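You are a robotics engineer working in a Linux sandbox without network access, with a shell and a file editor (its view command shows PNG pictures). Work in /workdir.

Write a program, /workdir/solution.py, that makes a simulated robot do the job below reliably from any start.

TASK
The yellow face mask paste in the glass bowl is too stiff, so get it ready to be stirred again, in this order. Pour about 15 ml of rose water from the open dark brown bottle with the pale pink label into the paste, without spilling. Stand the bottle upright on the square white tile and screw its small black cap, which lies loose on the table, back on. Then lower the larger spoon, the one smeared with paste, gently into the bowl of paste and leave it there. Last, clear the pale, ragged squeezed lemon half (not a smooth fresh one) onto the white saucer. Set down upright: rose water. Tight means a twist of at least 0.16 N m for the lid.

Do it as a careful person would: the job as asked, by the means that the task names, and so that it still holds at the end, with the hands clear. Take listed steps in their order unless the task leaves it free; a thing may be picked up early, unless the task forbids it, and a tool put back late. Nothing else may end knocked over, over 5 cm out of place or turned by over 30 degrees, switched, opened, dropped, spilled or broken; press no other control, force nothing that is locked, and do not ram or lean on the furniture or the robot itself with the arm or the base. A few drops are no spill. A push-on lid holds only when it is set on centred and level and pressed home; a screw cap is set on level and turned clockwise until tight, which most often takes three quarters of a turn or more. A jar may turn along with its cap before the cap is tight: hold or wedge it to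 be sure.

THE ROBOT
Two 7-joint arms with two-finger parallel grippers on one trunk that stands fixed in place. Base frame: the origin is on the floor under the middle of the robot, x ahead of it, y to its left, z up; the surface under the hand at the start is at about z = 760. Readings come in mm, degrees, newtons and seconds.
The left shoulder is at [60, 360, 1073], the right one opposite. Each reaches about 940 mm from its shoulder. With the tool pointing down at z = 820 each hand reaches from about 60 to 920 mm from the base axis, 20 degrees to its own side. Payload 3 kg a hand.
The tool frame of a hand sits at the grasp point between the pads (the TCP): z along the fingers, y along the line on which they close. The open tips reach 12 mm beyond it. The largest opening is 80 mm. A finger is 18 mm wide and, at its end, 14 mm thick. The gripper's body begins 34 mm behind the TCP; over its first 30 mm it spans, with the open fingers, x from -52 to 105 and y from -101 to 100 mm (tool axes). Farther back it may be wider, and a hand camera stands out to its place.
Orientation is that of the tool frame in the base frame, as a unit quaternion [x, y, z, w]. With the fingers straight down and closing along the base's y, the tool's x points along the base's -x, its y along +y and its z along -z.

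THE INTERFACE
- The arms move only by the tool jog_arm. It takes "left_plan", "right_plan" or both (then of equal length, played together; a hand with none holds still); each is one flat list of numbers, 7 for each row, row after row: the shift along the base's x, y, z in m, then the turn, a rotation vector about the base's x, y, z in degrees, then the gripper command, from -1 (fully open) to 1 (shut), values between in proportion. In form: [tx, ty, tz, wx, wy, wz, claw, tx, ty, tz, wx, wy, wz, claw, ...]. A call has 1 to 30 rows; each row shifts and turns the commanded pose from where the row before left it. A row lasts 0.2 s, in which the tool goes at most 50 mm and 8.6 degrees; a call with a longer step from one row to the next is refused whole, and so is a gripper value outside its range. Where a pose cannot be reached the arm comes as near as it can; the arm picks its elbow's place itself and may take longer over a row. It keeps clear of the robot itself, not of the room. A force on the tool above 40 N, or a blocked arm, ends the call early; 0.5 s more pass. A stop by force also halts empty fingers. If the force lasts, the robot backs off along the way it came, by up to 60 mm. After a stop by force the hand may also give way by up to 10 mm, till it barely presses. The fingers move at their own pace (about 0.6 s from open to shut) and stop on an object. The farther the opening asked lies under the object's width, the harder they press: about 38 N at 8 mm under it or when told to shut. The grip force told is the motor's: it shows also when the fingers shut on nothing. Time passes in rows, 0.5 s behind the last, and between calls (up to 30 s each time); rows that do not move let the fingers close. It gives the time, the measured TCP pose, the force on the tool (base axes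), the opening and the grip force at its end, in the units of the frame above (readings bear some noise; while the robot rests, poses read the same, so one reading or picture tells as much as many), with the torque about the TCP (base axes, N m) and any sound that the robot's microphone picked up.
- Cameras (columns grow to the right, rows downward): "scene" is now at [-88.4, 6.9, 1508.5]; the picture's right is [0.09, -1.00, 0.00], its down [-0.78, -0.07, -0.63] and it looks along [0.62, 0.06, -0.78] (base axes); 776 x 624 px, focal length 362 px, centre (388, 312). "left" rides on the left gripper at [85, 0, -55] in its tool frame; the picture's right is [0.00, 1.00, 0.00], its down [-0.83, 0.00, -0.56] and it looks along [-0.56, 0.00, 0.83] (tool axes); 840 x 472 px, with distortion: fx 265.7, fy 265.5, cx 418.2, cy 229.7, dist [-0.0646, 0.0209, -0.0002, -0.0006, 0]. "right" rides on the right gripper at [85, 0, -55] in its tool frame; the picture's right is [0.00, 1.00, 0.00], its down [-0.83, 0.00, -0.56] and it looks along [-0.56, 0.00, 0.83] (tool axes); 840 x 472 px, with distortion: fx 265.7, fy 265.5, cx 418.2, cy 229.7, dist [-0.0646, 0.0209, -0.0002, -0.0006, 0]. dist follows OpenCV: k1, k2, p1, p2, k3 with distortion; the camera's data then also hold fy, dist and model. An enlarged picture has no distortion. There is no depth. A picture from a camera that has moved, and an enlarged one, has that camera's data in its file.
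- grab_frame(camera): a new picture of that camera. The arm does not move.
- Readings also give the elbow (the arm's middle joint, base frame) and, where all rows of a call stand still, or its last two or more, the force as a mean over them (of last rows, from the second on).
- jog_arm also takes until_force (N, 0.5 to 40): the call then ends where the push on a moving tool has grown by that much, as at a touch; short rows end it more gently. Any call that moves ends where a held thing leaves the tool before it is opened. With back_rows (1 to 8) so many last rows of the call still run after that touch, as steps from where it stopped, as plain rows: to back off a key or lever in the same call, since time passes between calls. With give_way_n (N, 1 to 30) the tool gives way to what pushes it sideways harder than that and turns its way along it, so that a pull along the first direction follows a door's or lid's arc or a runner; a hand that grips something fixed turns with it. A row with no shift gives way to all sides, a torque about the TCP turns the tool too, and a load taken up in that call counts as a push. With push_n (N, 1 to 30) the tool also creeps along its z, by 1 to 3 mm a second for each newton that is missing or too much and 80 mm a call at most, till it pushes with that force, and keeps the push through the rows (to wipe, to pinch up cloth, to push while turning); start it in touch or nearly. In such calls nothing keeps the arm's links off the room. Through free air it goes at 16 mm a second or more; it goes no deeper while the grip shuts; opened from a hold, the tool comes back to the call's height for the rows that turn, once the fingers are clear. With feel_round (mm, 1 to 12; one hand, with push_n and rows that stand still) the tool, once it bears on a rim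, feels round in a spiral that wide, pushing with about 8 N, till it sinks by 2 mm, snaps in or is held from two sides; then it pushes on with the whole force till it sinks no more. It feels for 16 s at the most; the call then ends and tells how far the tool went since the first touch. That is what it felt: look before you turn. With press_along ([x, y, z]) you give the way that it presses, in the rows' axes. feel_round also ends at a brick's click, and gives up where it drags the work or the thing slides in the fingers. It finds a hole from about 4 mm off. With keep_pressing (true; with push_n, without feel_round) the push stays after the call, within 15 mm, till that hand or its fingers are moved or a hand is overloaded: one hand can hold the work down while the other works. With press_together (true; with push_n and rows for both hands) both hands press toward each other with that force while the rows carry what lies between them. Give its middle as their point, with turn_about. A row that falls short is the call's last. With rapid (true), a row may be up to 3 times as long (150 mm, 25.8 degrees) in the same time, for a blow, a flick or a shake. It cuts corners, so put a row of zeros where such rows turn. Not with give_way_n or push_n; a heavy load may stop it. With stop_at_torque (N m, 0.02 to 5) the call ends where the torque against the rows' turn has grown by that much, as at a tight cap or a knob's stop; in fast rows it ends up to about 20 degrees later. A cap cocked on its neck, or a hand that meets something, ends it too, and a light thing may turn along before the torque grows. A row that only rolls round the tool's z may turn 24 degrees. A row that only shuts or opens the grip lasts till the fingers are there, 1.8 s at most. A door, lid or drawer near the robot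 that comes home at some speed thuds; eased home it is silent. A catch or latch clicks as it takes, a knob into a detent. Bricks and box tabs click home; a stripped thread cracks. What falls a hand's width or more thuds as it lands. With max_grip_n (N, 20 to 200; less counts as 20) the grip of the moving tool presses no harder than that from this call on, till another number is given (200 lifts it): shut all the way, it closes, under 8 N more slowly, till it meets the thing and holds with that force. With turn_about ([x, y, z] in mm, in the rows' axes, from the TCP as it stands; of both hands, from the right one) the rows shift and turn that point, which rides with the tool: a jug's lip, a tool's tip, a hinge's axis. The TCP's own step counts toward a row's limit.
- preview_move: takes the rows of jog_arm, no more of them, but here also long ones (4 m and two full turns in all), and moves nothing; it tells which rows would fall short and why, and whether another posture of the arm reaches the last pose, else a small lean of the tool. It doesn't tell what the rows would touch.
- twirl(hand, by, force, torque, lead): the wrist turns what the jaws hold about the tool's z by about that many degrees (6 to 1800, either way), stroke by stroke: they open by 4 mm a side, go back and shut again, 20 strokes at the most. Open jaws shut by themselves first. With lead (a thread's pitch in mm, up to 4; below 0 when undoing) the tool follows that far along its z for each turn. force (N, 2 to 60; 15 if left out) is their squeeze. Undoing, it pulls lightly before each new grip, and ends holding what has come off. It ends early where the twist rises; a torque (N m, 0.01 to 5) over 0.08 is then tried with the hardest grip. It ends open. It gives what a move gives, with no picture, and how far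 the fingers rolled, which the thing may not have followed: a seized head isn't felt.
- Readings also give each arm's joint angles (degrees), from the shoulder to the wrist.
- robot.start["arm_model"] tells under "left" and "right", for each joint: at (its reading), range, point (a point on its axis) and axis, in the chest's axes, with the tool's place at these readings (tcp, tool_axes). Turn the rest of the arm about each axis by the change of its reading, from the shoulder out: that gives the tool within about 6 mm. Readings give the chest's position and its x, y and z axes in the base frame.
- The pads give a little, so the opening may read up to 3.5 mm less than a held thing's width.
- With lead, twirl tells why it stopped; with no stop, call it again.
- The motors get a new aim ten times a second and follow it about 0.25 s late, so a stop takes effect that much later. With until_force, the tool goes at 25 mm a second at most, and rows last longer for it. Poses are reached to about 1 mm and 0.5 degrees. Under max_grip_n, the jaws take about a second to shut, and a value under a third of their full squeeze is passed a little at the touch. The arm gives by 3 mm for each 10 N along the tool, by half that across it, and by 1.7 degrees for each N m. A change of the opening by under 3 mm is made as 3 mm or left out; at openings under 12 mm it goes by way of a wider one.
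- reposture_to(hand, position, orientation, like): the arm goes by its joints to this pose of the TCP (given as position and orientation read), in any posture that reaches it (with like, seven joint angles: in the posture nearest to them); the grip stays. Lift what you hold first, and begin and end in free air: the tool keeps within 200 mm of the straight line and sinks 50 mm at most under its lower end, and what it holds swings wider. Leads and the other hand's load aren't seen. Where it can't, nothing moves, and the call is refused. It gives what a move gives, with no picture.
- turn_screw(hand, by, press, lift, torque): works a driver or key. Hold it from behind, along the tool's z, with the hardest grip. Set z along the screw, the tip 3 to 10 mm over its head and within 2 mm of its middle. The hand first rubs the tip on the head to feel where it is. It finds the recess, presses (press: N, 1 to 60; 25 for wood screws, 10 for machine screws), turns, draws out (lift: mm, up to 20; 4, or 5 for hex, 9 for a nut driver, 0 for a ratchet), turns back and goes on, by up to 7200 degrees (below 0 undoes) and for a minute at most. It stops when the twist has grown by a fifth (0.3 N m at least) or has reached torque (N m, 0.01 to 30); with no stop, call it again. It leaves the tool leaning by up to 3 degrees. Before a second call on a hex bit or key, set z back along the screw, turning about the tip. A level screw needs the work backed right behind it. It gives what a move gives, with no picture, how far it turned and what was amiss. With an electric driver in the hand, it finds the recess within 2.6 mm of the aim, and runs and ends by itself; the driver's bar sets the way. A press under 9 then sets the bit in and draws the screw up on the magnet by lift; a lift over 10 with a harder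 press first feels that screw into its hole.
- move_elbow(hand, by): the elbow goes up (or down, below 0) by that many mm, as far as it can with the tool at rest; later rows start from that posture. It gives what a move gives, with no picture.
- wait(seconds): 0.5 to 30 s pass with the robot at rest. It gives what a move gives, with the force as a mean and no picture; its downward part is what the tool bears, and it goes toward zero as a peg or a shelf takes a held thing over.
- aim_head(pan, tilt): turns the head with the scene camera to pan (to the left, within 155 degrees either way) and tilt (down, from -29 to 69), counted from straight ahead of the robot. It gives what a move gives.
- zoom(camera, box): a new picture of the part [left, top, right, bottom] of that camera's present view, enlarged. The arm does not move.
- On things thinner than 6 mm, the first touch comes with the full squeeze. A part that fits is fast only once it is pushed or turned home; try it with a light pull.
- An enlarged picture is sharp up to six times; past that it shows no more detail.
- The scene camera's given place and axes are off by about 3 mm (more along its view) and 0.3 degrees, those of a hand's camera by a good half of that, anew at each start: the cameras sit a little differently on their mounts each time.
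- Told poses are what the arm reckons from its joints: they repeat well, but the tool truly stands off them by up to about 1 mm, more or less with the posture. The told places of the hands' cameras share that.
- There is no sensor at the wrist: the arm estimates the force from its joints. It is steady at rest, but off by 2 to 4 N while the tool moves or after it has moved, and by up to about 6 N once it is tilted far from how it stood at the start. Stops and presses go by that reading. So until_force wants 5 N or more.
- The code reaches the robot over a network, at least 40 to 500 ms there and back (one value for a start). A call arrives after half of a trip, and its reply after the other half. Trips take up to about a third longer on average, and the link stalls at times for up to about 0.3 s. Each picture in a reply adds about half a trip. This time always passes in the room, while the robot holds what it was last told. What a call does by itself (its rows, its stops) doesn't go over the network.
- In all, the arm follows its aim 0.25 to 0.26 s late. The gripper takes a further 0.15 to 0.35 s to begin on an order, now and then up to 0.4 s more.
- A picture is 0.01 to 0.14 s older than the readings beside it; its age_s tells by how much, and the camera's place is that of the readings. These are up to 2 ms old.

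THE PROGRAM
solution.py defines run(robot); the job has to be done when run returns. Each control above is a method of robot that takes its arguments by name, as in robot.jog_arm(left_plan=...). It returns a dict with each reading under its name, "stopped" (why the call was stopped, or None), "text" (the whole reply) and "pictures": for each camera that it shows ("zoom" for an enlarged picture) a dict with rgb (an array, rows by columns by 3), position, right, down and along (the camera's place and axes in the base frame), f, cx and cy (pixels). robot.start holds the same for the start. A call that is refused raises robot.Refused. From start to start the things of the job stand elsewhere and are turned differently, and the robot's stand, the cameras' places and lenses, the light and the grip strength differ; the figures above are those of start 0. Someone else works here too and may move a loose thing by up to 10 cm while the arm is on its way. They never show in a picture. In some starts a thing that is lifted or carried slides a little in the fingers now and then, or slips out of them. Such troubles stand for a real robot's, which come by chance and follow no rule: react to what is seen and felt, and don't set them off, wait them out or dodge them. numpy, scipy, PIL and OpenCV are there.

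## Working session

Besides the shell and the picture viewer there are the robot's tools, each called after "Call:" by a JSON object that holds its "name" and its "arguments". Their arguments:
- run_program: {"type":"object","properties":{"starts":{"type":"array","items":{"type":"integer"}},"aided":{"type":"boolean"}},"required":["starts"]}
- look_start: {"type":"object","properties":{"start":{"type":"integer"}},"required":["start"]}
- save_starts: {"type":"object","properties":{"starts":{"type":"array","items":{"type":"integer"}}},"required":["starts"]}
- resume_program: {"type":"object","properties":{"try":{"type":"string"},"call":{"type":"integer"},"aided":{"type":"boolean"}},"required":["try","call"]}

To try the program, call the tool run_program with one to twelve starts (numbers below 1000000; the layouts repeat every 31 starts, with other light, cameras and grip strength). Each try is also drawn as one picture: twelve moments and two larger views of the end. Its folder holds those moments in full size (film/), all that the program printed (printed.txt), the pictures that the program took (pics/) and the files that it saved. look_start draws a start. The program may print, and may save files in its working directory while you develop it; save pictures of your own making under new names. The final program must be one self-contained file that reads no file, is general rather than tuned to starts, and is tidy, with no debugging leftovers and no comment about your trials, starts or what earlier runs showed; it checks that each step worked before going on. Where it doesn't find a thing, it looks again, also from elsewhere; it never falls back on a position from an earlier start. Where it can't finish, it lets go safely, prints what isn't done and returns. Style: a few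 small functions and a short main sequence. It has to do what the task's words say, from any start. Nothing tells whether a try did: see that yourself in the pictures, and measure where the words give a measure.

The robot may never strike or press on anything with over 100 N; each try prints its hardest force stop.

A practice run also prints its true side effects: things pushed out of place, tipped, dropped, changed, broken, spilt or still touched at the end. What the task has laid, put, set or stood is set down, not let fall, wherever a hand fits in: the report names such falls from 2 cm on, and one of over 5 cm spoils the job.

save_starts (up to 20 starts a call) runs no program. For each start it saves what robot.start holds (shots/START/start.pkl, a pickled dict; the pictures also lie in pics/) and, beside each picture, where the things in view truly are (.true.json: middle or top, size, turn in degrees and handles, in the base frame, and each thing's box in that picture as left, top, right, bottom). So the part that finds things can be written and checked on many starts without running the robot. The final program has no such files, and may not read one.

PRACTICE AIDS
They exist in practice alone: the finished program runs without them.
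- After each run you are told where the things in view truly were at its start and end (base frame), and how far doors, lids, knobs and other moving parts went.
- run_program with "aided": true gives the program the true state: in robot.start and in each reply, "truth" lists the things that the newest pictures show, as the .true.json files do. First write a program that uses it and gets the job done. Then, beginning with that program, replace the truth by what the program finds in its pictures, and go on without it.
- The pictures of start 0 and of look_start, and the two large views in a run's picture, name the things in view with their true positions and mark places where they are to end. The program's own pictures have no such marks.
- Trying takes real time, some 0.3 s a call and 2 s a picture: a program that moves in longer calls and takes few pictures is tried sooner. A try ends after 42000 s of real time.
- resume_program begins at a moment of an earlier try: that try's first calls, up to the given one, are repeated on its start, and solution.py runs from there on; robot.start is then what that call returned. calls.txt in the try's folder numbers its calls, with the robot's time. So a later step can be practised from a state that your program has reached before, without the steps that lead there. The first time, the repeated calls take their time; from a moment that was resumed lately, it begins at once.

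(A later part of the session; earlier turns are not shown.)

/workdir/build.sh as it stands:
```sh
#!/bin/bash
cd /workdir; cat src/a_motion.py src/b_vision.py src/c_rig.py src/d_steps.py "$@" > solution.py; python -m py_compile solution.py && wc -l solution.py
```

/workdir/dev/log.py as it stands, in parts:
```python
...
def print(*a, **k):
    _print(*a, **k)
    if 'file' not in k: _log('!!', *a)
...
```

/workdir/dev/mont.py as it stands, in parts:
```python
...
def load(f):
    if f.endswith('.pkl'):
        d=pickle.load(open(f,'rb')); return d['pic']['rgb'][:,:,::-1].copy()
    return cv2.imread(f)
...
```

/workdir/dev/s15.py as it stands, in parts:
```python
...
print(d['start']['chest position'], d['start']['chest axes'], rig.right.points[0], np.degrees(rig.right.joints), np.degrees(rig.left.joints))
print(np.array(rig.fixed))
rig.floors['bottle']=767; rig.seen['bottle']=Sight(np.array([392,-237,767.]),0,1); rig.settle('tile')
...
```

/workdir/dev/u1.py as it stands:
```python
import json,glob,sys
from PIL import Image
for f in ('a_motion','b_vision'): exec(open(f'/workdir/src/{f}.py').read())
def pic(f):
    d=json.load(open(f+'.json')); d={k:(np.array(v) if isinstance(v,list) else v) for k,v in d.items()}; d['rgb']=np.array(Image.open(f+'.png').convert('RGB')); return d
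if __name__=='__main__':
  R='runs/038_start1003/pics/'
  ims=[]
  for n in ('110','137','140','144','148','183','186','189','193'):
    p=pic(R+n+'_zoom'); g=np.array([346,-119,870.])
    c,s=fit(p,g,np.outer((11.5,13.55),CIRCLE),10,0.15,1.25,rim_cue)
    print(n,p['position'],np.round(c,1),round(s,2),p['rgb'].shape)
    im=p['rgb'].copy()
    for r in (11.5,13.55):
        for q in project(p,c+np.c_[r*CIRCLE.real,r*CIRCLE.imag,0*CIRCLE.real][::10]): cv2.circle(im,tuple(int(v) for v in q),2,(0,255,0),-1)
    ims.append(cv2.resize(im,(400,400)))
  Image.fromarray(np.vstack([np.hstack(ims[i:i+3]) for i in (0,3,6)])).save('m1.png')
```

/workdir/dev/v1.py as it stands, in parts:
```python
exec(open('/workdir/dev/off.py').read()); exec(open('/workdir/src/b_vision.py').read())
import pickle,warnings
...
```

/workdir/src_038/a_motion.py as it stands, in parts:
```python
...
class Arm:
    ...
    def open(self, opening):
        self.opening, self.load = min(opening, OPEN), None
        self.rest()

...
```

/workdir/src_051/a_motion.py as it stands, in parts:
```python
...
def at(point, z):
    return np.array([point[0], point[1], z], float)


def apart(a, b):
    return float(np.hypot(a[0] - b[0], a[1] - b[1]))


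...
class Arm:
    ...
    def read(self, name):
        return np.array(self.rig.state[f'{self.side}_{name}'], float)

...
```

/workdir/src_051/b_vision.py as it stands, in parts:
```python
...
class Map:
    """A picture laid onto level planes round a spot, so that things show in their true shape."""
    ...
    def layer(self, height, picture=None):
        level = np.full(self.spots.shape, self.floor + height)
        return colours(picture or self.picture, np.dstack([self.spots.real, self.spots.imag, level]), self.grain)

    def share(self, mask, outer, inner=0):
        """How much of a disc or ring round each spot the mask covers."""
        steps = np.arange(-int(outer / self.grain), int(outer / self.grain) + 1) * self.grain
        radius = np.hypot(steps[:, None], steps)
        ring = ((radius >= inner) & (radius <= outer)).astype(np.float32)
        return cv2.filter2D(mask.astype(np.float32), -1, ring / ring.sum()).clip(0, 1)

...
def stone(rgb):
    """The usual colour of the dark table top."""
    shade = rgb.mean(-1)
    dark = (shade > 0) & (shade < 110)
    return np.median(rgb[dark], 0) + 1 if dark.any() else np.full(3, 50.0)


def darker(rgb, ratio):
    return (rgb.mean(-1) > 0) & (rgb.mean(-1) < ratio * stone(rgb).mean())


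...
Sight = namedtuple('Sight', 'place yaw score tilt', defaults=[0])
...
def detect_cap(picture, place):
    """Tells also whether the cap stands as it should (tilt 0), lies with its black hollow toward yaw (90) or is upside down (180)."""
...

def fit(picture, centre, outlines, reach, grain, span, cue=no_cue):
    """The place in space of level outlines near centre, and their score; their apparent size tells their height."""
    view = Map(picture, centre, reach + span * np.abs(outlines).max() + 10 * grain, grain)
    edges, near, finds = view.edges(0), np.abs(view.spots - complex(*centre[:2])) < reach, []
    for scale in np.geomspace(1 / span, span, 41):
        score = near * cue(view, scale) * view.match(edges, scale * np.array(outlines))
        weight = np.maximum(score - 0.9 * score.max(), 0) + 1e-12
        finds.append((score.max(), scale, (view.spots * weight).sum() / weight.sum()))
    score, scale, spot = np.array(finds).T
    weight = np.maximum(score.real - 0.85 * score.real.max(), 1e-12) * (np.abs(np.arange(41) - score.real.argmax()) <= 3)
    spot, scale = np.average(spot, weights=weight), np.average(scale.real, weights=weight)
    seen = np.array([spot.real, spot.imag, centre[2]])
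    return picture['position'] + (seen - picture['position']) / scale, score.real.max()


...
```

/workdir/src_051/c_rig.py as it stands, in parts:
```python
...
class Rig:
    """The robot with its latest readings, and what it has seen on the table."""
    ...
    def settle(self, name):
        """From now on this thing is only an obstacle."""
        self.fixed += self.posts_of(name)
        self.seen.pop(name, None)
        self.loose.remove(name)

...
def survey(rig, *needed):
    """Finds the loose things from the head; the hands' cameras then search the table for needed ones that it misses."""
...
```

```bash
cd /workdir && sed -n 170,192p runs/051_start1073/calls.txt; ls runs/051_start1073/pics | grep png | sed -n 75,110p | tr '\n' ' '; cat dev/mont.py; cat dev/layouts.py | head -20
```

```text
170 267.6 s jog_arm
171 273.6 s jog_arm
172 274.7 s aim_head
173 274.9 s grab_frame
174 275.1 s zoom
175 278.3 s zoom
176 279.1 s zoom
177 280.5 s zoom
178 281.0 s zoom
179 281.5 s zoom
180 281.8 s zoom
181 284.7 s zoom
182 285.4 s zoom
183 291.8 s jog_arm
184 292.6 s jog_arm
185 293.5 s jog_arm
186 294.3 s jog_arm
187 295.2 s jog_arm
188 296.0 s jog_arm
189 296.8 s jog_arm
190 297.7 s jog_arm
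191 298.8 s aim_head
192 298.9 s grab_frame
152_zoom.png 155_right.png 156_zoom.png 158_right.png 159_zoom.png 160_zoom.png 164_right.png 165_zoom.png 167_right.png 168_zoom.png 169_zoom.png 171_right.png 172_zoom.png 178_right.png 179_zoom.png 180_zoom.png 181_zoom.png 182_zoom.png 186_right.png 187_zoom.png 192_right.png 193_zoom.png 197_right.png 198_zoom.png 203_scene.png 204_zoom.png 205_zoom.png 206_zoom.png 207_zoom.png 208_zoom.png 209_zoom.png 210_zoom.png 211_zoom.png 212_zoom.png 223_scene.png 224_zoom.png import sys,pickle,cv2,numpy as np
def load(f):
    if f.endswith('.pkl'):
        d=pickle.load(open(f,'rb')); return d['pic']['rgb'][:,:,::-1].copy()
    return cv2.imread(f)
def mont(ims,cols,w=776,gamma=1.0,names=None):
    out=[]
    for i,im in enumerate(ims):
        im=cv2.resize(im,(w,int(round(im.shape[0]*w/im.shape[1]))),interpolation=cv2.INTER_AREA if im.shape[1]>w else cv2.INTER_CUBIC)
        if im.ndim==2: im=cv2.cvtColor(im,cv2.COLOR_GRAY2BGR)
        if gamma!=1: im=(255*(im/255.)**gamma).astype(np.uint8)
        if names: cv2.putText(im,names[i],(4,14),0,0.45,(0,255,255),1)
        out.append(im)
    rows=[]
    for i in range(0,len(out),cols):
        r=out[i:i+cols]; h=max(x.shape[0] for x in r)
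        r=[np.pad(x,((0,h-x.shape[0]),(0,0),(0,0))) for x in r]
        r+= [np.zeros((h,w,3),np.uint8)]*(cols-len(r))
        rows.append(np.hstack(r))
    return np.vstack(rows)
if __name__=='__main__':
    out,cols,w,g=sys.argv[1],int(sys.argv[2]),int(sys.argv[3]),float(sys.argv[4])
    fs=sys.argv[5:]
    cv2.imwrite(out,mont([load(f) for f in fs],cols,w,g,[f.split('/')[-1] for f in fs]))
import json,pickle,glob,numpy as np
def layout(s):
    T={}
    for f in sorted(glob.glob(f'/workdir/shots/{s}/pics/*.true.json')):
        for t in json.load(open(f))['things']:
            n=t['name']
            if n=='lid': n='cap' if abs(t['size'][0]-33)<3 else 'lid%d'%t['size'][0]
            T[n]=t
    return T
def start(s): return pickle.load(open(f'/workdir/shots/{s}/start.pkl','rb'))
if __name__=='__main__':
    for s in range(31):
        T=layout(s); S=start(s)
        def g(n):
            t=T.get(n); 
            return '      --      ' if t is None else '%4d,%4d,%4d'%(t['centre'][0],t['centre'][1],t.get('yaw',0))
        print('%2d'%s,' | '.join(g(n) for n in ['rose water bottle','glass mixing bowl','white test tile','cap','dessert spoon','squeezed lemon half','saucer']),np.round(S['left_position']),np.round(S['right_position']),S['head pan, tilt'])
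```

```bash
cd /workdir && P=runs/051_start1073/pics; python dev/mont.py m1.png 5 330 0.8 $P/20[3-9]_*.png $P/21[0-2]_*.png; cat > dev/s16.py <<'E'
import pickle,glob
exec(open('dev/u1.py').read().split("if __name__")[0])
for f in ('c_rig','d_steps'): exec(open(f'/workdir/src/{f}.py').read())
np.set_printoptions(precision=1, suppress=True, linewidth=200)
d=pickle.load(open('runs/052_start1073/dump.pkl','rb'))
class R:
    start=d['start']; n=202
    def nxt(s):
        s.n+=1; return pic(glob.glob(f'runs/051_start1073/pics/{s.n}_*.png')[0][:-4])
    def grab_frame(s,camera): return {'pictures':{camera:s.nxt()}}
    def zoom(s,camera,box): return {'pictures':{'zoom':s.nxt()}}
    def aim_head(s,**k): return {}
rig=Rig(R()); rig.state.update(d['state']); rig.fixed=d['fixed']; rig.seen={k:Sight(*v) for k,v in d['seen'].items()}
rig.floors['bottle']=767; rig.seen['bottle']=Sight(np.array([392,-237,767.]),0,1); rig.settle('tile')
survey(rig,'bottle','cap')
for k,v in rig.seen.items(): print(k,v)
E
python dev/s16.py
```

```text
bottle Sight(place=array([ 392., -237.,  767.]), yaw=0, score=1, tilt=0)
cap Sight(place=array([440.1,   7.9, 760. ]), yaw=np.float64(-180.0), score=0.7927851676940918, tilt=0)
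bowl Sight(place=array([ 722.1, -160.2,  760. ]), yaw=0, score=0.8794823884963989, tilt=0)
empty bowl Sight(place=array([629.4, 475.2, 760. ]), yaw=0, score=0.634530782699585, tilt=0)
saucer Sight(place=array([882.4, 318.3, 760. ]), yaw=0, score=0.9698296785354614, tilt=0)
spoon Sight(place=array([372.2, 225.3, 760. ]), yaw=np.int64(101), score=0.7557755708694458, tilt=0)
lemon Sight(place=array([623. , 125.7, 760. ]), yaw=0, score=1.0, tilt=0)
```

View /workdir/m1.png

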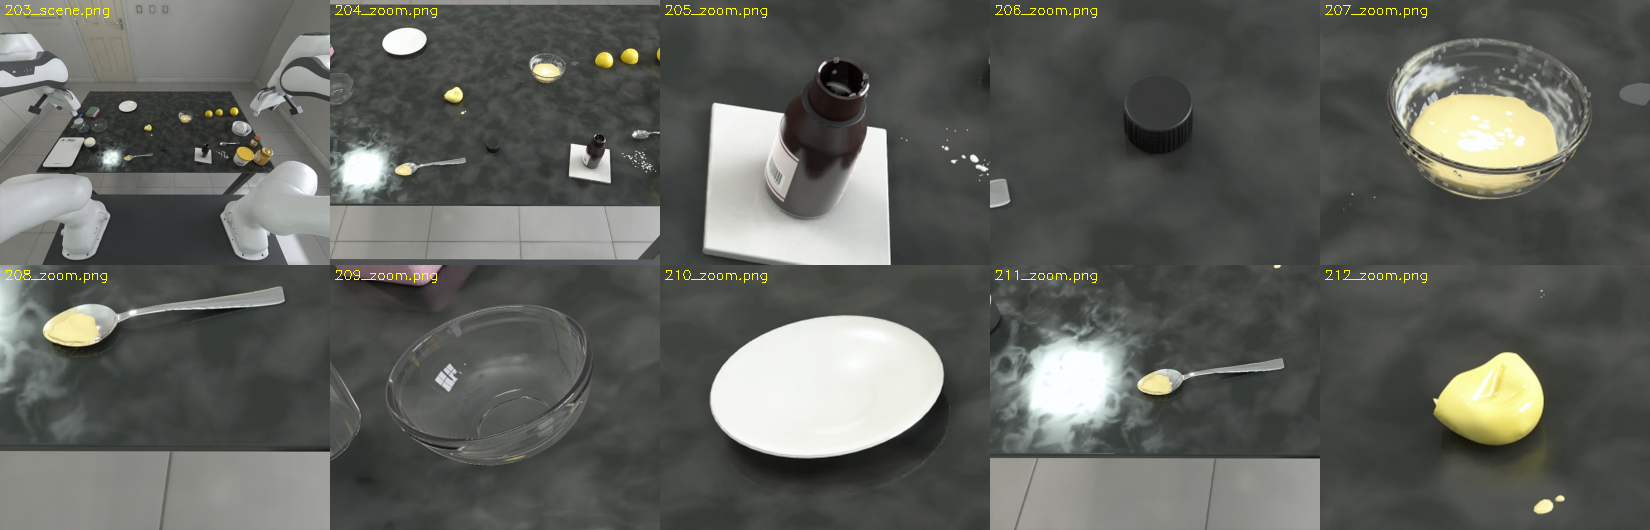

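```bash
cd /workdir && cat > dev/x10.py <<'E'


def run(robot):
    import pickle
    pickle.dump({k: v for k, v in robot.start.items() if k != 'pictures'}, open('dump.pkl', 'wb'))
    print({k: v for k, v in robot.start.items() if 'joint' in k or 'position' in k or 'elbow' in k or 'width' in k})
E
./build.sh dev/x10.py
```

```text
1359 solution.py
```

Call:
{"name": "resume_program", "arguments": {"try": "051_start1073", "call": 172}}

```text
start 1073: the program ran to its end; ended at 275 s after 0 calls; force stops 0; side effects: none; picture: runs/053_start1073/film.png
truly, at the start (base frame, mm): rose water bottle middle [494.0, 107.0, 811.0], turned 125.0 degrees; glass mixing bowl middle [719.0, -156.0, 784.0], turned -104.0 degrees; white test tile middle [392.0, -237.0, 763.0], turned 79.0 degrees; dessert spoon middle [383.0, 166.0, 767.0], turned 103.0 degrees; squeezed lemon half middle [618.0, 125.0, 775.0]; saucer middle [879.0, 320.0, 770.0], turned 69.0 degrees; lid middle [440.0, 10.0, 770.0], turned 90.0 degrees; dial middle [465.0, 485.0, 808.0], turned to 0.0 degrees (shut 0.0, open 355.0); empty glass bowl middle [625.0, 475.0, 784.0], turned 90.0 degrees; kitchen timer middle [465.0, 485.0, 777.0], turned 70.0 degrees; teaspoon middle [485.0, -435.0, 767.0], turned 98.0 degrees; lid middle [355.0, -455.0, 841.0], turned 110.0 degrees; lid middle [615.0, 600.0, 842.0], turned 90.0 degrees; cornflour tub middle [355.0, -455.0, 801.0], turned 110.0 degrees; small glass jar middle [615.0, 600.0, 803.0], turned 90.0 degrees; fresh lemon half middle [785.0, -355.0, 774.0]
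truly, at the end (base frame, mm): rose water bottle middle [391.0, -238.0, 818.0], turned 95.0 degrees; glass mixing bowl middle [719.0, -156.0, 784.0], turned -104.0 degrees; white test tile middle [392.0, -237.0, 763.0], turned 79.0 degrees; dessert spoon middle [383.0, 166.0, 767.0], turned 103.0 degrees; squeezed lemon half middle [618.0, 125.0, 775.0]; saucer middle [879.0, 320.0, 770.0], turned 69.0 degrees; lid middle [355.0, -455.0, 841.0], turned 110.0 degrees; lid middle [360.0, -575.0, 852.0], turned 125.0 degrees; dial middle [465.0, 485.0, 808.0], turned to 0.0 degrees (shut 0.0, open 355.0); cornflour tub middle [355.0, -455.0, 801.0], turned 110.0 degrees; lid middle [475.0, -585.0, 829.0], turned 130.0 degrees; honey jar middle [360.0, -575.0, 808.0], turned 125.0 degrees; kitchen timer middle [465.0, 485.0, 777.0], turned 70.0 degrees; teaspoon middle [485.0, -435.0, 767.0], turned 98.0 degrees; turmeric jar middle [475.0, -585.0, 796.0], turned 130.0 degrees; lid middle [615.0, 600.0, 842.0], turned 90.0 degrees
truly, parts that move: dial turns from 0 (shut) to 355 (open) degrees: 0 at the start, 0 to 0 on the way, 0 at the end; kitchen scale tare button slides from 0 (shut) to 2 (open) mm: -0 at the start, -0 to -0 on the way, -0 at the end
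{'left_position': [400.1, 440.2, 1120.4], 'left_width': 79.9, 'left_joint angles': [-0.1, -38.6, -11.1, 146.5, -7.2, 71.7, -31.5], 'left_elbow': [-74.0, 376.1, 1370.9], 'right_position': [400.1, -439.8, 1119.8], 'right_width': 79.5, 'right_joint angles': [39.2, -52.4, -40.7, 144.7, -31.8, 81.3, -7.9], 'right_elbow': [-69.9, -536.1, 1315.1], 'chest position': [0.0, 0.0, 1073.0]}
```

```bash
cd /workdir && ./build.sh; sed -i "s/^print(np.array(rig.fixed))/rig.state.update(pickle.load(open('runs\/053_start1073\/dump.pkl','rb')))/" dev/s15.py; python dev/s15.py | sed -n 1,20p
```

```text
1353 solution.py
[0.0, 0.0, 1073.0] [[1.0, 0.0, 0.0], [0.0, 1.0, 0.0], [0.0, 0.0, 1.0]] [  60. -360. 1073.] [  7.4 -39.6 -17.2 146.2 -11.5  72.6 -27.4] [  0.  -38.6 -11.2 146.7  -7.2  71.5 -31.7]
50 -194.70 1.00(0) 0.86 (-44.72, 'miss', -1, array([  5., -24.,   1., 155.,   1.,  49., 119.]), array([ 438., -321., 1000.]))
60 -75.78 0.95(-10) 0.86 (-27.37, 'miss', -1, array([ 15., -24., -11., 155.,  -6.,  49., 119.]), array([ 439., -328., 1000.]))
70 -20.53 0.90(-20) 0.86 (-6.44, 'miss', -1, array([ 22., -25., -19., 155., -10.,  50., 119.]), array([ 439., -334., 1000.]))
80 -1.38 0.77(-30) 0.86 (-0.63, 'room', 2, array([  73.,  -51., -109.,  164.,   27.,   30.,   42.]), array([ 380., -308.,  847.]))
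90 -1.37 0.48(-30) 0.86 (-0.63, 'room', 2, array([  85.,  -42., -113.,  156.,   32.,   44.,   37.]), array([ 392., -309.,  847.]))
100 -0.99 0.41(-40) 0.86 (-0.65, 'room', 2, array([  98.,  -36., -121.,  148.,   32.,   55.,   34.]), array([ 404., -308.,  847.]))
110 -0.65 0.41(40) 0.86 (-0.46, 'miss', 0, array([  85.,  -21., -101.,  143.,   35.,   77.,   39.]), array([ 417., -304.,  960.]))
120 -0.58 -0.24(40) 0.86 (-0.58, 'room', 2, array([ 42.,  43., -55., 129.,  63., 108.,   2.]), array([ 428., -299.,  847.]))
130 0.06 -0.63(30) 0.86 (0.06, 'room', 2, array([ 39.,  43., -49., 122.,  56., 108.,   2.]), array([ 438., -292.,  847.]))
140 0.95 -1.44(20) 0.86 (0.95, 'room', 3, array([ 46.,  42., -45., 127.,  55., 102.,  -1.]), array([ 390., -235.,  817.]))
150 0.96 -2.05(0) 0.86 (0.96, 'room', 3, array([ 47.,  44., -44., 123.,  49., 104.,  -4.]), array([ 390., -236.,  817.]))
160 0.96 -2.74(-10) 0.86 (0.96, 'room', 3, array([ 51.,  47., -45., 119.,  44., 106.,  -8.]), array([ 390., -236.,  817.]))
170 0.97 -4.22(-10) 0.86 (0.97, 'room', 3, array([ 53.,  48., -44., 116.,  37., 105., -11.]), array([ 390., -237.,  817.]))
180 0.97 -5.18(-20) 0.86 (0.97, 'room', 3, array([ 54.,  48., -42., 115.,  31., 104., -14.]), array([ 390., -237.,  817.]))
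190 0.98 -6.16(-30) 0.86 (0.98, 'room', 3, array([ 56.,  47., -40., 114.,  24., 102., -17.]), array([ 390., -237.,  817.]))
200 0.98 -7.71(-40) 0.86 (0.98, 'room', 3, array([ 58.,  46., -38., 114.,  18., 100., -19.]), array([ 390., -238.,  817.]))
210 0.99 -8.97(-50) 0.86 (0.99, 'room', 3, array([ 60.,  45., -36., 115.,  11.,  97., -21.]), array([ 390., -238.,  817.]))
220 0.99 -9.77(-50) 0.86 (0.99, 'room', 3, array([ 61.,  43., -34., 117.,   4.,  93., -22.]), array([ 390., -239.,  817.]))
230 1.00 -12.58(-50) 0.86 (1.0, 'room', 3, array([ 62.,  40., -31., 120.,  -4.,  89., -23.]), array([ 390., -239.,  817.]))
```

View /workdir/runs/051_start1076/film.png

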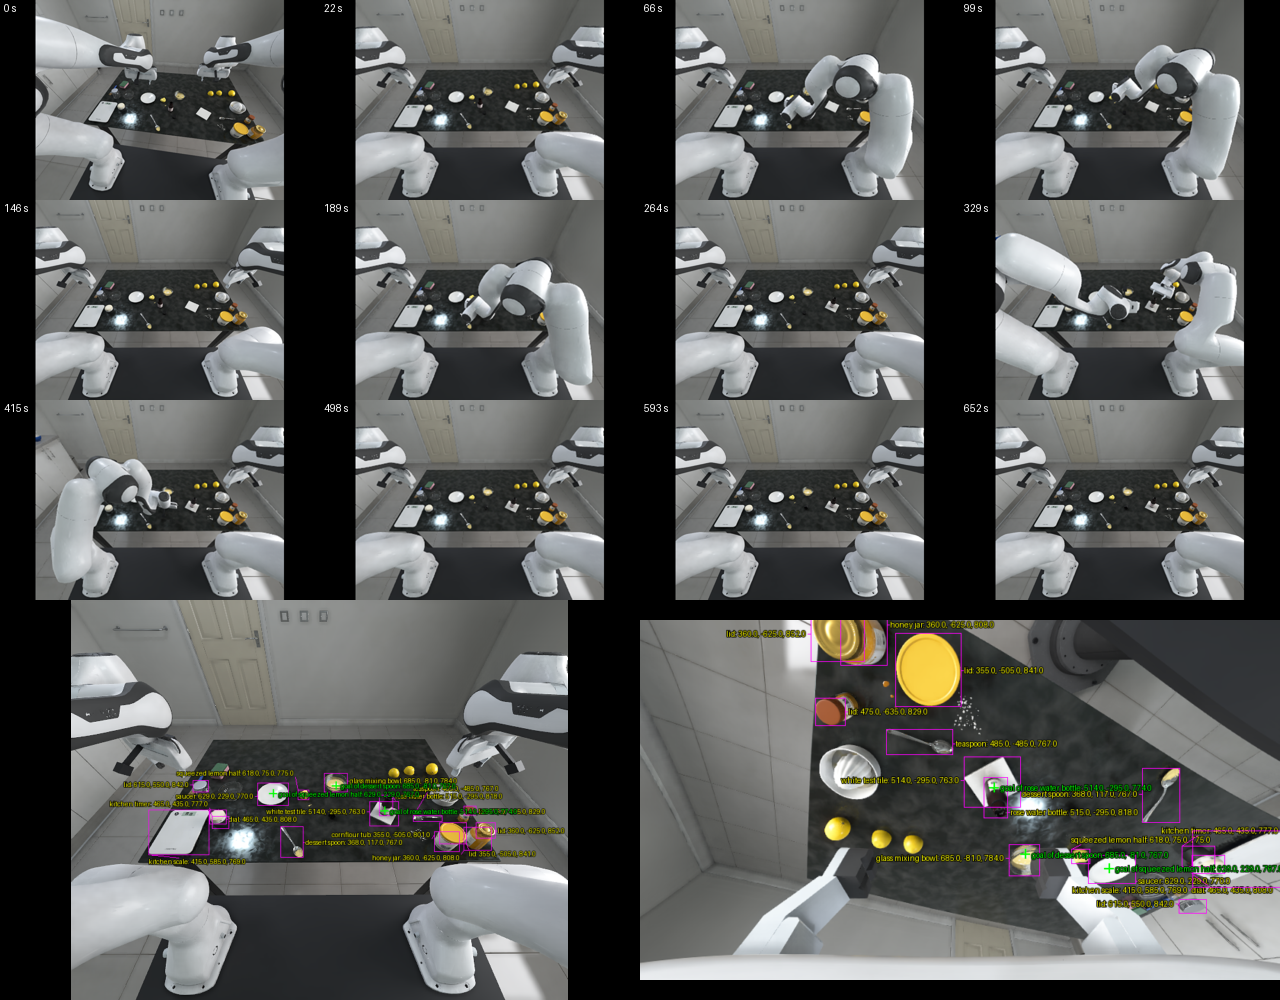

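```bash
cd /workdir && ls runs/051_start1076/pics | grep png | grep -v zoom | tr '\n' ' '; awk '{printf "%s:%s ", $1, substr($4,1,2)}' runs/051_start1076/calls.txt | cut -c1150-3300
```

```text
000_left.png 000_right.png 000_scene.png 007_scene.png 019_left.png 020_right.png 026_right.png 029_right.png 033_right.png 038_right.png 043_right.png 047_right.png 050_right.png 054_right.png 060_right.png 063_right.png 068_right.png 076_right.png 083_right.png 086_right.png 111_scene.png 126_right.png 129_right.png 132_right.png 137_right.png 142_right.png 146_right.png 149_right.png 152_right.png 158_right.png 161_right.png 166_right.png 173_right.png 181_right.png 186_right.png 192_right.png 198_scene.png 210_right.png 213_right.png 216_right.png 221_right.png 226_left.png 230_left.png 259_scene.png 278_scene.png 290_left.png 294_left.png 310_scene.png 328_scene.png 340_left.png 347_left.png 350_left.png 371_scene.png 389_scene.png 401_left.png 408_left.png 411_left.png 431_scene.png 449_scene.png 461_left.png 467_left.png 471_left.png pr 181:jo 182:gr 183:zo 184:jo 185:gr 186:zo 187:jo 188:gr 189:zo 190:jo 191:jo 192:gr 193:zo 194:pr 195:jo 196:jo 197:gr 198:zo 199:jo 200:gr 201:zo 202:jo 203:jo 204:jo 205:pr 206:jo 207:jo 208:jo 209:jo 210:jo 211:jo 212:jo 213:jo 214:jo 215:jo 216:jo 217:jo 218:jo 219:jo 220:jo 221:jo 222:jo 223:jo 224:jo 225:jo 226:ai 227:gr 228:zo 229:zo 230:zo 231:zo 232:zo 233:zo 234:zo 235:zo 236:jo 237:jo 238:jo 239:jo 240:jo 241:jo 242:jo 243:jo 244:ai 245:gr 246:zo 247:zo 248:zo 249:zo 250:zo 251:zo 252:zo 253:zo 254:pr 255:jo 256:jo 257:gr 258:zo 259:jo 260:gr 261:zo 262:jo 263:jo 264:jo 265:pr 266:jo 267:jo 268:jo 269:jo 270:jo 271:jo 272:jo 273:jo 274:ai 275:gr 276:zo 277:zo 278:zo 279:zo 280:zo 281:zo 282:zo 283:zo 284:jo 285:jo 286:jo 287:jo 288:jo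 289:jo 290:jo 291:jo 292:ai 293:gr 294:zo 295:zo 296:zo 297:zo 298:zo 299:zo 300:zo 301:zo 302:pr 303:jo 304:jo 305:gr 306:zo 307:jo 308:pr 309:jo 310:jo 311:gr 312:zo 313:jo 314:gr 315:zo 316:zo 317:zo 318:zo 319:jo 320:jo 321:jo 322:jo 323:jo 324:jo 325:jo 326:jo 327:jo 328:jo 329:jo 330:jo 331:jo 332:re 333:ai 334:gr 335:zo 336:zo 337:zo 338:zo 339:zo 340:zo 341:zo 342:zo 343:jo 344:jo 345:jo 346:jo 347:jo 348:jo 349:jo 350:jo 351:ai 352:gr 353:zo 354:zo 355:zo 356:zo 357:zo 358:zo 359:zo 360:zo 361:pr 362:jo 363:jo 364:gr 365:zo 366:jo 367:pr 368:jo 369:jo 370:gr 371:zo 372:jo 373:gr 374:zo 375:zo 376:zo 377:zo 378:jo 379:jo 380:jo 381:jo 382:jo 383:jo 384:jo 385:jo 386:jo 387:jo 388:jo 389:jo 390:jo 391:re 392:ai 393:gr 394:zo 395:zo 396:zo 397:zo 398:zo 399:zo 400:zo 401:zo 402:jo 403:jo 404:jo 405:jo 406:jo 407:jo 408:jo 409:jo 410:ai 411:gr 412:zo 413:zo 414:zo 415:zo 416:zo 417:zo 418:zo 419:zo 420:pr 421:jo 422:jo 423:gr 424:zo 425:jo 426:pr 427:jo 428:jo 429:gr 430:zo 431:jo 432:gr 433:zo 434:zo 435:zo 436:zo 437:jo 438:jo 439:jo 440:jo 441:jo 442:jo 443:jo 444:jo 445:jo 446:jo 447:jo 448:jo 449:jo 450:jo 451:jo 452:jo 453:jo 454:jo 455:jo 456:jo 457:jo 458:re 
```

```bash
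cd /workdir && P=runs/051_start1076/pics; python dev/mont.py m1.png 5 340 0.7 $P/231_*.png $P/262_*.png $P/291_*.png $P/295_*.png $P/313_*.png $P/340_*.png $P/341_*.png $P/347_*.png $P/348_*.png $P/35[0-3]_*.png $P/411*.png $P/412*.png
```

```text
(no output)
```

View /workdir/m1.png

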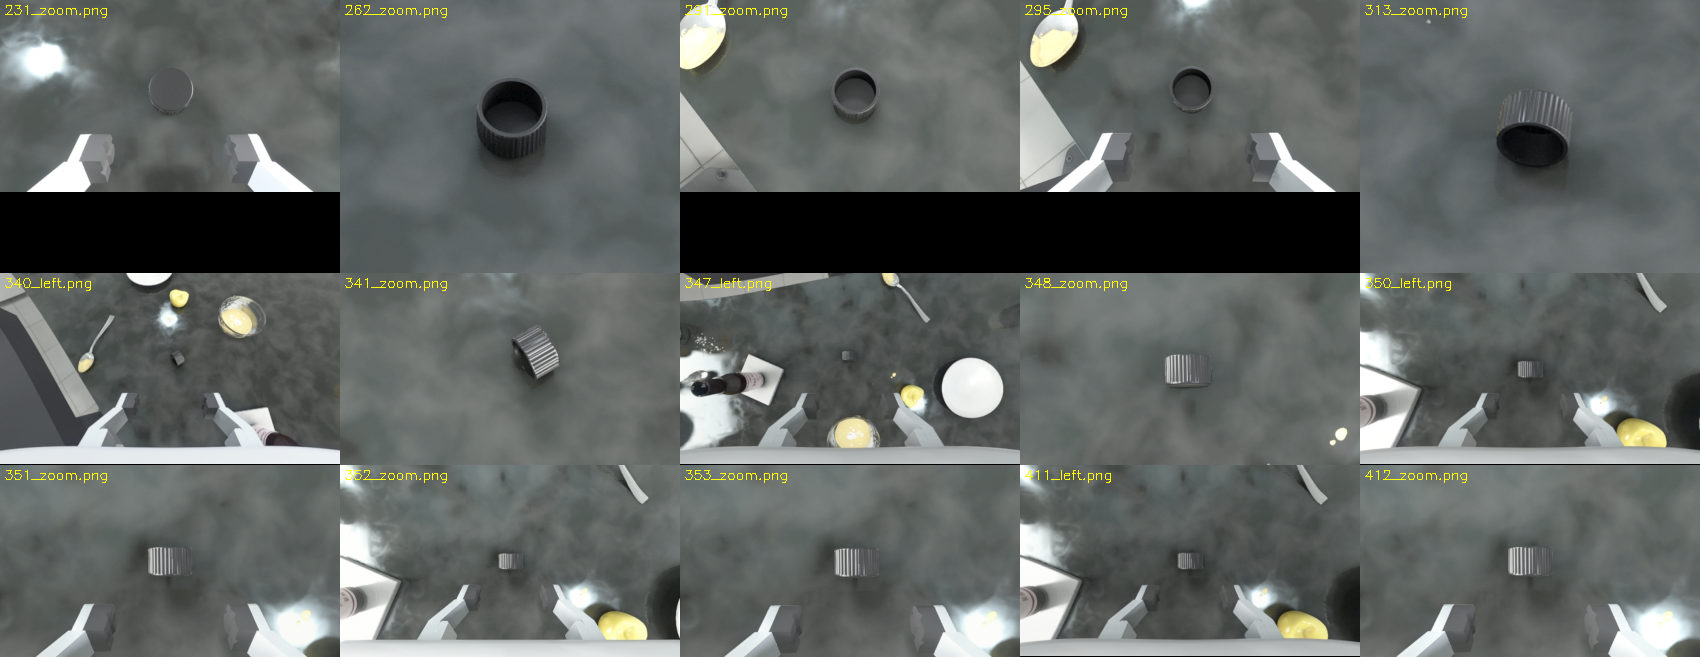

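```bash
cd /workdir && cat > dev/s17.py <<'E'
exec(open('dev/u1.py').read().split("if __name__")[0])
np.set_printoptions(precision=1, suppress=True, linewidth=200)
R='runs/051_start1076/pics/'
def centre(p):
    ray=p['along']+p['right']*(p['rgb'].shape[1]/2-p['cx'])/p['f']+p['down']*(p['rgb'].shape[0]/2-p['cy'])/p['f']
    return at(p['position']+ray*(776-p['position'][2])/ray[2],760)
g=detect_cap(pic(R+'313_zoom'),centre(pic(R+'313_zoom'))).place
real=dim_cue
for n in (313,341,348,351,353,412):
    p=pic(R+f'{n}_zoom'); dim_cue=real; a=detect_cap(p,g); dim_cue=no_cue; b=detect_cap(p,g)
    v=Map(p,b.place,60,0.7); l=v.layer(13); k=len(l)//2
    print(n,a.place,round(a.score,2),a.tilt,'|',b.place,round(b.score,2),b.tilt,round(b.yaw),'share',v.share(darker(l,2),14)[k,k].round(2),stone(l))
E
python dev/s17.py; ls dev | tr '\n' ' '; grep -l detect_cap dev/*.py
```

```text
313 [475.9 -54.5 760. ] 0.71 180 | [475.9 -54.5 760. ] 0.71 180 0 share 1.0 [65.3 70.8 71.7]
341 [499.1 -53.3 760. ] 0.6 90 | [499.1 -53.3 760. ] 0.6 90 170 share 0.87 [70.4 75.  72.8]
348 [494.5 -55.7 760. ] 0.68 90 | [494.5 -55.7 760. ] 0.68 90 170 share 0.92 [68.2 72.9 70.5]
351 [499.7 -58.8 760. ] 0.4 90 | [499.7 -58.8 760. ] 0.4 90 -100 share 0.81 [59.5 63.6 61.5]
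353 [500.2 -57.  760. ] 0.41 90 | [500.2 -57.  760. ] 0.41 90 80 share 0.86 [60.4 64.6 62.4]
412 [499.9 -57.3 760. ] 0.39 90 | [499.9 -57.3 760. ] 0.39 90 75 share 0.86 [63.5 67.7 65.5]
all.sh b10.py b11.py b12.py b13.py b14.py b9.py base.py c1.py c2.py c3.py c4.py c5.py c6.py c7.py c8.py d1.py d2.py d3.py d4.py d5.py d6.py d7.py d8.py e1.py e10.py e2.py e3.py e4.py e5.py e6.py e7.py e8.py e9.py edit.py f.sh g1.py g2.py k1.py ladder.py layouts.py log.py mont.py off.py p.sh p1.py p2.py p3.py r1.py r2.py r3.py r4.py r5.py r6.py s1.py s10.py s11.py s12.py s13.py s14.py s15.py s16.py s17.py s2.py s3.py s4.py s5.py s6.py s7.py s8.py s9.py sim.py sum.py t1.py topple.py u1.py u10.py u11.py u12.py u13.py u14.py u15.py u2.py u3.py u4.py u5.py u6.py u7.py u8.py u9.py unused.py v1.py v2.py v3.py v4.py v5.py v6.py v7.py v8.py x1.py x10.py x2.py x3.py x4.py x5.py x6.py x7.py x8.py x9.py x_retry.py xrig.py dev/c2.py
dev/c3.py
dev/c4.py
dev/c5.py
dev/c6.py
dev/c7.py
dev/log.py
dev/s17.py
dev/topple.py
dev/u10.py
```

```bash
cd /workdir && cat dev/c7.py dev/u10.py | cut -c1-220; ls /tmp/*.pkl; ls runs/*/*_cap*.pkl 2>/dev/null | wc -l; cat dev/topple.py | head -50; nproc
```

```text
import pickle,sys,glob,time
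exec(''.join(open(f'/workdir/src/{f}.py').read() for f in ('a_motion','b_vision')))
rows={}
RS=np.arange(15.2,17.1,0.2)
for f in sorted(glob.glob('runs/03[012]*/*_cap_*.pkl'))+sorted(glob.glob('runs/026*/*_cap_*.pkl')):
    if 'big' in f: continue
    d=pickle.load(open(f,'rb'))
    if d.get('reach',25)!=25 or 'cap' not in d['truth']: continue
    p=d['pic']; t=d['truth']['cap']; c=np.array(t['centre'],float); g=np.array(d.get('centre',at(c,760)))
    if not(apart(g,c)<25 and c[2]<790): continue
    s=detect_cap(p,g); place=s.place; yaw=s.yaw if s.tilt==90 else None
    v=Map(p,place,60,0.4); e=v.edges(13); near=np.abs(v.spots-complex(*place[:2]))<3; r=[]
    for R in RS:
        rim, axis = cap_face(p, place, yaw); rim=rim.mean(0)+(rim-rim.mean(0))*R/16.2
        rays, eye = np.vstack([rim, rim - 20 * axis]) - p['position'], p['position'] - place - 13 * UP
        flat = (eye - rays * eye[2] / rays[:, 2:])[:, :2].clip(-80, 80)
        r.append([v.match(e,polygon(*points @ (1, 1j)))[near].max() for points in (flat[:len(rim)], cv2.convexHull(np.float32(flat))[:, 0])])
    rows.setdefault(('scene' if 'scene' in f else 'hand',int(round(t['tilt']/90)*90)),[]).append(r)
np.set_printoptions(precision=2,suppress=True,linewidth=200); print(RS)
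for k,v in sorted(rows.items()): print(k,len(v),'rim',np.median(v,0)[:,0],'\n         hull',np.median(v,0)[:,1])
import pickle,json,glob
from PIL import Image
exec(open('/workdir/dev/sim.py').read().replace("obstacles = lambda","_obst=obstacles\nobstacles = lambda").replace("search = lambda *a: Sight(0, 0, 1)",""))
def pic(f):
    d=json.load(open(f+'.json')); d={k:(np.array(v) if isinstance(v,list) else v) for k,v in d.items()}; d['rgb']=np.array(Image.open(f+'.png').convert('RGB')); return d
R='runs/040_start1049/pics/'
rig=make(26); W=rig.robot.W
for a in rig.arms: a.go_home()
whole=pic(R+'008_scene'); big=dict(pic(R+'009_zoom'),whole=whole)
for n in '010 011 013 014 015 016 017 018 020 021 022'.split():
    p=dict(pic(R+n+'_zoom'),whole=whole); h,w=p['rgb'].shape[:2]
    ray=p['along']+p['right']*(w/2-p['cx'])/p['f']+p['down']*(h/2-p['cy'])/p['f']; c=p['position']+ray*(775-p['position'][2])/ray[2]
    name=min(W,key=lambda k:apart(W[k][0],c))
    s=detect_cap(p,W[name][0]) if name=='cap' else detect(p,name,W[name][0],25)
    print(n,c,name,W[name][0],s)
for k,(p,y) in W.items(): rig.seen[k]=Sight(p,y,1)
P=[whole,pic(R+'023_left'),pic(R+'025_right')]
rig.fixed=_obst(P,rig.posts()); print(len(rig.fixed),[tuple(np.round(p).astype(int).tolist()) for p in rig.fixed if -330<p[1]<420])
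/tmp/bf.pkl
/tmp/big.pkl
/tmp/c0.pkl
/tmp/c1.pkl
/tmp/rf.pkl
/tmp/rf2.pkl
554

_dc2 = detect_cap; PRETEND = [False]
def detect_cap(p, place):
    s = _dc2(p, place)
    if PRETEND[0]: s = s._replace(tilt=180) if s.tilt == 0 else s._replace(yaw=s.yaw + 180)
    return s
def _run(robot):
    rig = Rig(robot)
    globals()['wrapped0'] = wrapped
    for pretend in (True, True, False, False, False):
        PRETEND[0] = pretend; _log('==== RELAY', pretend)
        try:
            survey(rig, 'cap')
            if not pretend and rig.seen['cap'].tilt == 0: break
            relay(rig, 'cap')
        except Trouble as t: print(t); clear_hands(rig)
        rig.loose = ['cap']; rig.call('wait', seconds=2); _log('NOW', _short(_true('cap')))

_ch2 = Rig.choose
def _ch3(self, options, posts, opening):
    if PRETEND[0] and any(a.load for a in self.arms): options = [o._replace(cost=o.route[1][1][0, 2] * 2 + apart(o.route[1][0], (600, 0)) / 500) for o in options]
    return _ch2(self, options, posts, opening)
Rig.choose = _ch3
2
```

```bash
cd /workdir && cat > dev/c9.py <<'E'
import pickle,glob
exec(open('dev/u1.py').read().split("if __name__")[0])
D=[]
for f in sorted(glob.glob('runs/*/*_cap_*.pkl')):
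    if 'big' in f: continue
    d=pickle.load(open(f,'rb'))
    if d.get('reach',25)!=25 or 'cap' not in d['truth']: continue
    p=d['pic']; t=d['truth']['cap']; c=np.array(t['centre'],float); g=np.array(d.get('centre',at(c,760)))
    if not(apart(g,c)<25 and c[2]<790): continue
    D.append(dict(f=f[5:-4],pic={k:v for k,v in p.items() if k!='whole'},g=g,c=c,tilt=int(round(t.get('tilt',0)/90)*90),cam='scene' if 'scene' in f else 'hand',t=t))
R='runs/051_start1076/pics/'
for n in (313,331,341,348,351,353,374,402,409,412,462,468,472):
    p=pic(R+f'{n}_zoom'); D.append(dict(f=f'1076_{n}',pic=p,g=np.array([496,-55,760.]),c=np.array([499,-54,776.]),tilt=90,cam='scene' if p['position'][2]>1400 else 'hand',t={}))
pickle.dump(D,open('/tmp/caps.pkl','wb'))
from collections import Counter; print(Counter((d['cam'],d['tilt']) for d in D)); print([d['t'] for d in D if d['tilt']==90][0])
E
python dev/c9.py; grep -o "lid middle \[[45][^;]*;" /dev/null
```

```text
Counter({('scene', 0): 156, ('hand', 0): 143, ('hand', 90): 25, ('scene', 90): 15, ('hand', 180): 12, ('scene', 180): 6})
{'name': 'lid', 'centre': [491.0, -147.0, 776.0], 'size': [33.0, 33.0, 20.0], 'yaw': 21.0, 'tilt': 90, 'foot_top_z': [758.0, 795.0]}
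```

```bash
cd /workdir && cat > dev/c10.py <<'E'
import pickle,sys
exec(open('dev/u1.py').read().split("if __name__")[0])
D=pickle.load(open('/tmp/caps.pkl','rb'))
D=[d for i,d in enumerate(D) if d['tilt'] or i%int(sys.argv[1])==0]
src=open('src/b_vision.py').read(); src=src[src.index('def detect_cap'):src.index('def fit(')]
for v in sys.argv[2:]:
    s=src
    for pair in v.split('&&'):
        if '=>' in pair:
            a,b=pair.split('=>'); assert a in s; s=s.replace(a,b.replace('\\n','\n'))
    exec(s); out={}
    for d in D:
        r=detect_cap(d['pic'],d['g']); out.setdefault((d['cam'],d['tilt']),[]).append((r.score,apart(r.place,d['c']),r.tilt!=d['tilt'],d['f'],r.yaw))
    print('==',v)
    for k,r in sorted(out.items()):
        a=np.array([x[:3] for x in r],float); print(k,len(r),'score min %.2f p10 %.2f med %.2f'%tuple(np.percentile(a[:,0],[0,10,50])),'err med %.1f max %.1f'%(np.median(a[:,1]),a[:,1].max()),'wrong',int(a[:,2].sum()))
    print([(x[3][5:],round(x[0],2),round(x[1]),round(x[4])) for x in out[('hand',90)] if x[3][:4]=='1076'])
    print([round(x[4])%180 for x in out[('hand',90)] if x[3][:4]!='1076'],flush=True)
E
(time python dev/c10.py 8 base "(25, 0.7), (4, 0.4)=>(25, 1), (4, 0.7)" > /tmp/o1) & python dev/c10.py 8 "(25, 0.7), (4, 0.4)=>(25, 1),"  "(25, 0.7), (4, 0.4)=>(25, 1.3)," "(25, 0.7), (4, 0.4)=>(25, 0.85)," > /tmp/o2; wait; cat /tmp/o1 /tmp/o2
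```

```text
== base
('hand', 0) 15 score min 0.45 p10 0.47 med 0.58 err med 1.1 max 2.6 wrong 0
('hand', 90) 25 score min 0.38 p10 0.39 med 0.65 err med 1.0 max 10.5 wrong 0
('hand', 180) 12 score min 0.53 p10 0.56 med 0.62 err med 2.7 max 3.8 wrong 0
('scene', 0) 21 score min 0.66 p10 0.71 med 0.78 err med 4.5 max 7.9 wrong 0
('scene', 90) 15 score min 0.43 p10 0.47 med 0.69 err med 8.1 max 23.1 wrong 5
('scene', 180) 6 score min 0.83 p10 0.84 med 0.86 err med 1.9 max 2.0 wrong 0
[('341', 0.61, 1, 170), ('348', 0.67, 5, 170), ('351', 0.38, 8, 75), ('353', 0.39, 9, 75), ('402', 0.66, 0, 170), ('409', 0.67, 5, 170), ('412', 0.38, 10, -95), ('462', 0.65, 0, 170), ('468', 0.61, 5, 170), ('472', 0.39, 2, 100)]
[110, 110, 110, 170, 170, 170, 170, 175, 50, 50, 55, 0, 0, 0, 5]
== (25, 0.7), (4, 0.4)=>(25, 1), (4, 0.7)
('hand', 0) 15 score min 0.43 p10 0.46 med 0.56 err med 1.1 max 2.4 wrong 0
('hand', 90) 25 score min 0.37 p10 0.42 med 0.60 err med 1.0 max 8.4 wrong 1
('hand', 180) 12 score min 0.59 p10 0.63 med 0.67 err med 2.4 max 4.2 wrong 0
('scene', 0) 21 score min 0.66 p10 0.68 med 0.76 err med 4.5 max 7.8 wrong 0
('scene', 90) 15 score min 0.46 p10 0.47 med 0.70 err med 8.2 max 23.0 wrong 5
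('scene', 180) 6 score min 0.82 p10 0.82 med 0.87 err med 2.1 max 2.2 wrong 0
[('341', 0.58, 0, 170), ('348', 0.62, 5, 170), ('351', 0.41, 6, -5), ('353', 0.41, 6, -5), ('402', 0.66, 0, 170), ('409', 0.59, 5, 170), ('412', 0.37, 8, -180), ('462', 0.6, 0, 170), ('468', 0.6, 5, 170), ('472', 0.42, 5, -10)]
[110, 110, 105, 170, 175, 170, 170, 175, 50, 55, 55, 0, 0, 0, 5]
== (25, 0.7), (4, 0.4)=>(25, 1),
('hand', 0) 15 score min 0.39 p10 0.41 med 0.51 err med 1.5 max 2.4 wrong 0
('hand', 90) 25 score min 0.45 p10 0.49 med 0.60 err med 1.6 max 5.9 wrong 0
('hand', 180) 12 score min 0.62 p10 0.62 med 0.68 err med 2.6 max 4.1 wrong 0
('scene', 0) 21 score min 0.60 p10 0.62 med 0.72 err med 4.3 max 7.7 wrong 0
('scene', 90) 15 score min 0.50 p10 0.51 med 0.68 err med 8.8 max 22.8 wrong 5
('scene', 180) 6 score min 0.79 p10 0.80 med 0.84 err med 2.2 max 2.4 wrong 0
[('341', 0.6, 0, 170), ('348', 0.61, 6, 170), ('351', 0.5, 6, -10), ('353', 0.49, 5, -10), ('402', 0.66, 0, 170), ('409', 0.59, 5, 170), ('412', 0.5, 6, -10), ('462', 0.58, 0, 170), ('468', 0.59, 6, 170), ('472', 0.5, 5, -10)]
[110, 110, 110, 170, 170, 170, 175, 175, 50, 55, 55, 0, 0, 0, 5]
== (25, 0.7), (4, 0.4)=>(25, 1.3),
('hand', 0) 15 score min 0.32 p10 0.35 med 0.43 err med 1.9 max 2.9 wrong 0
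('hand', 90) 25 score min 0.40 p10 0.48 med 0.59 err med 1.9 max 23.5 wrong 0
('hand', 180) 12 score min 0.57 p10 0.58 med 0.69 err med 2.6 max 3.8 wrong 0
('scene', 0) 21 score min 0.55 p10 0.56 med 0.66 err med 4.4 max 7.7 wrong 0
('scene', 90) 15 score min 0.50 p10 0.50 med 0.61 err med 9.0 max 22.6 wrong 5
('scene', 180) 6 score min 0.78 p10 0.78 med 0.80 err med 2.3 max 2.3 wrong 0
[('341', 0.59, 0, 170), ('348', 0.55, 6, 170), ('351', 0.5, 6, -10), ('353', 0.48, 6, -10), ('402', 0.63, 0, 170), ('409', 0.55, 6, 170), ('412', 0.49, 6, -10), ('462', 0.6, 0, 170), ('468', 0.56, 6, 170), ('472', 0.52, 5, -10)]
[110, 110, 110, 170, 170, 170, 175, 175, 50, 50, 60, 0, 0, 0, 80]
== (25, 0.7), (4, 0.4)=>(25, 0.85),
('hand', 0) 15 score min 0.42 p10 0.44 med 0.53 err med 1.3 max 2.4 wrong 0
('hand', 90) 25 score min 0.46 p10 0.49 med 0.60 err med 1.3 max 5.7 wrong 0
('hand', 180) 12 score min 0.61 p10 0.63 med 0.68 err med 2.5 max 4.1 wrong 0
('scene', 0) 21 score min 0.63 p10 0.65 med 0.74 err med 4.3 max 7.7 wrong 0
('scene', 90) 15 score min 0.49 p10 0.50 med 0.69 err med 8.5 max 22.9 wrong 5
('scene', 180) 6 score min 0.81 p10 0.81 med 0.86 err med 2.2 max 2.3 wrong 0
[('341', 0.59, 0, 170), ('348', 0.61, 6, 170), ('351', 0.49, 6, -10), ('353', 0.49, 5, -10), ('402', 0.66, 0, 170), ('409', 0.6, 5, 165), ('412', 0.46, 5, -10), ('462', 0.58, 0, 170), ('468', 0.59, 6, 170), ('472', 0.51, 5, -10)]
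[110, 110, 110, 170, 170, 170, 170, 175, 50, 55, 55, 0, 0, 5, 5]
real	2m24.197s
user	2m22.340s
sys	0m1.628s
```

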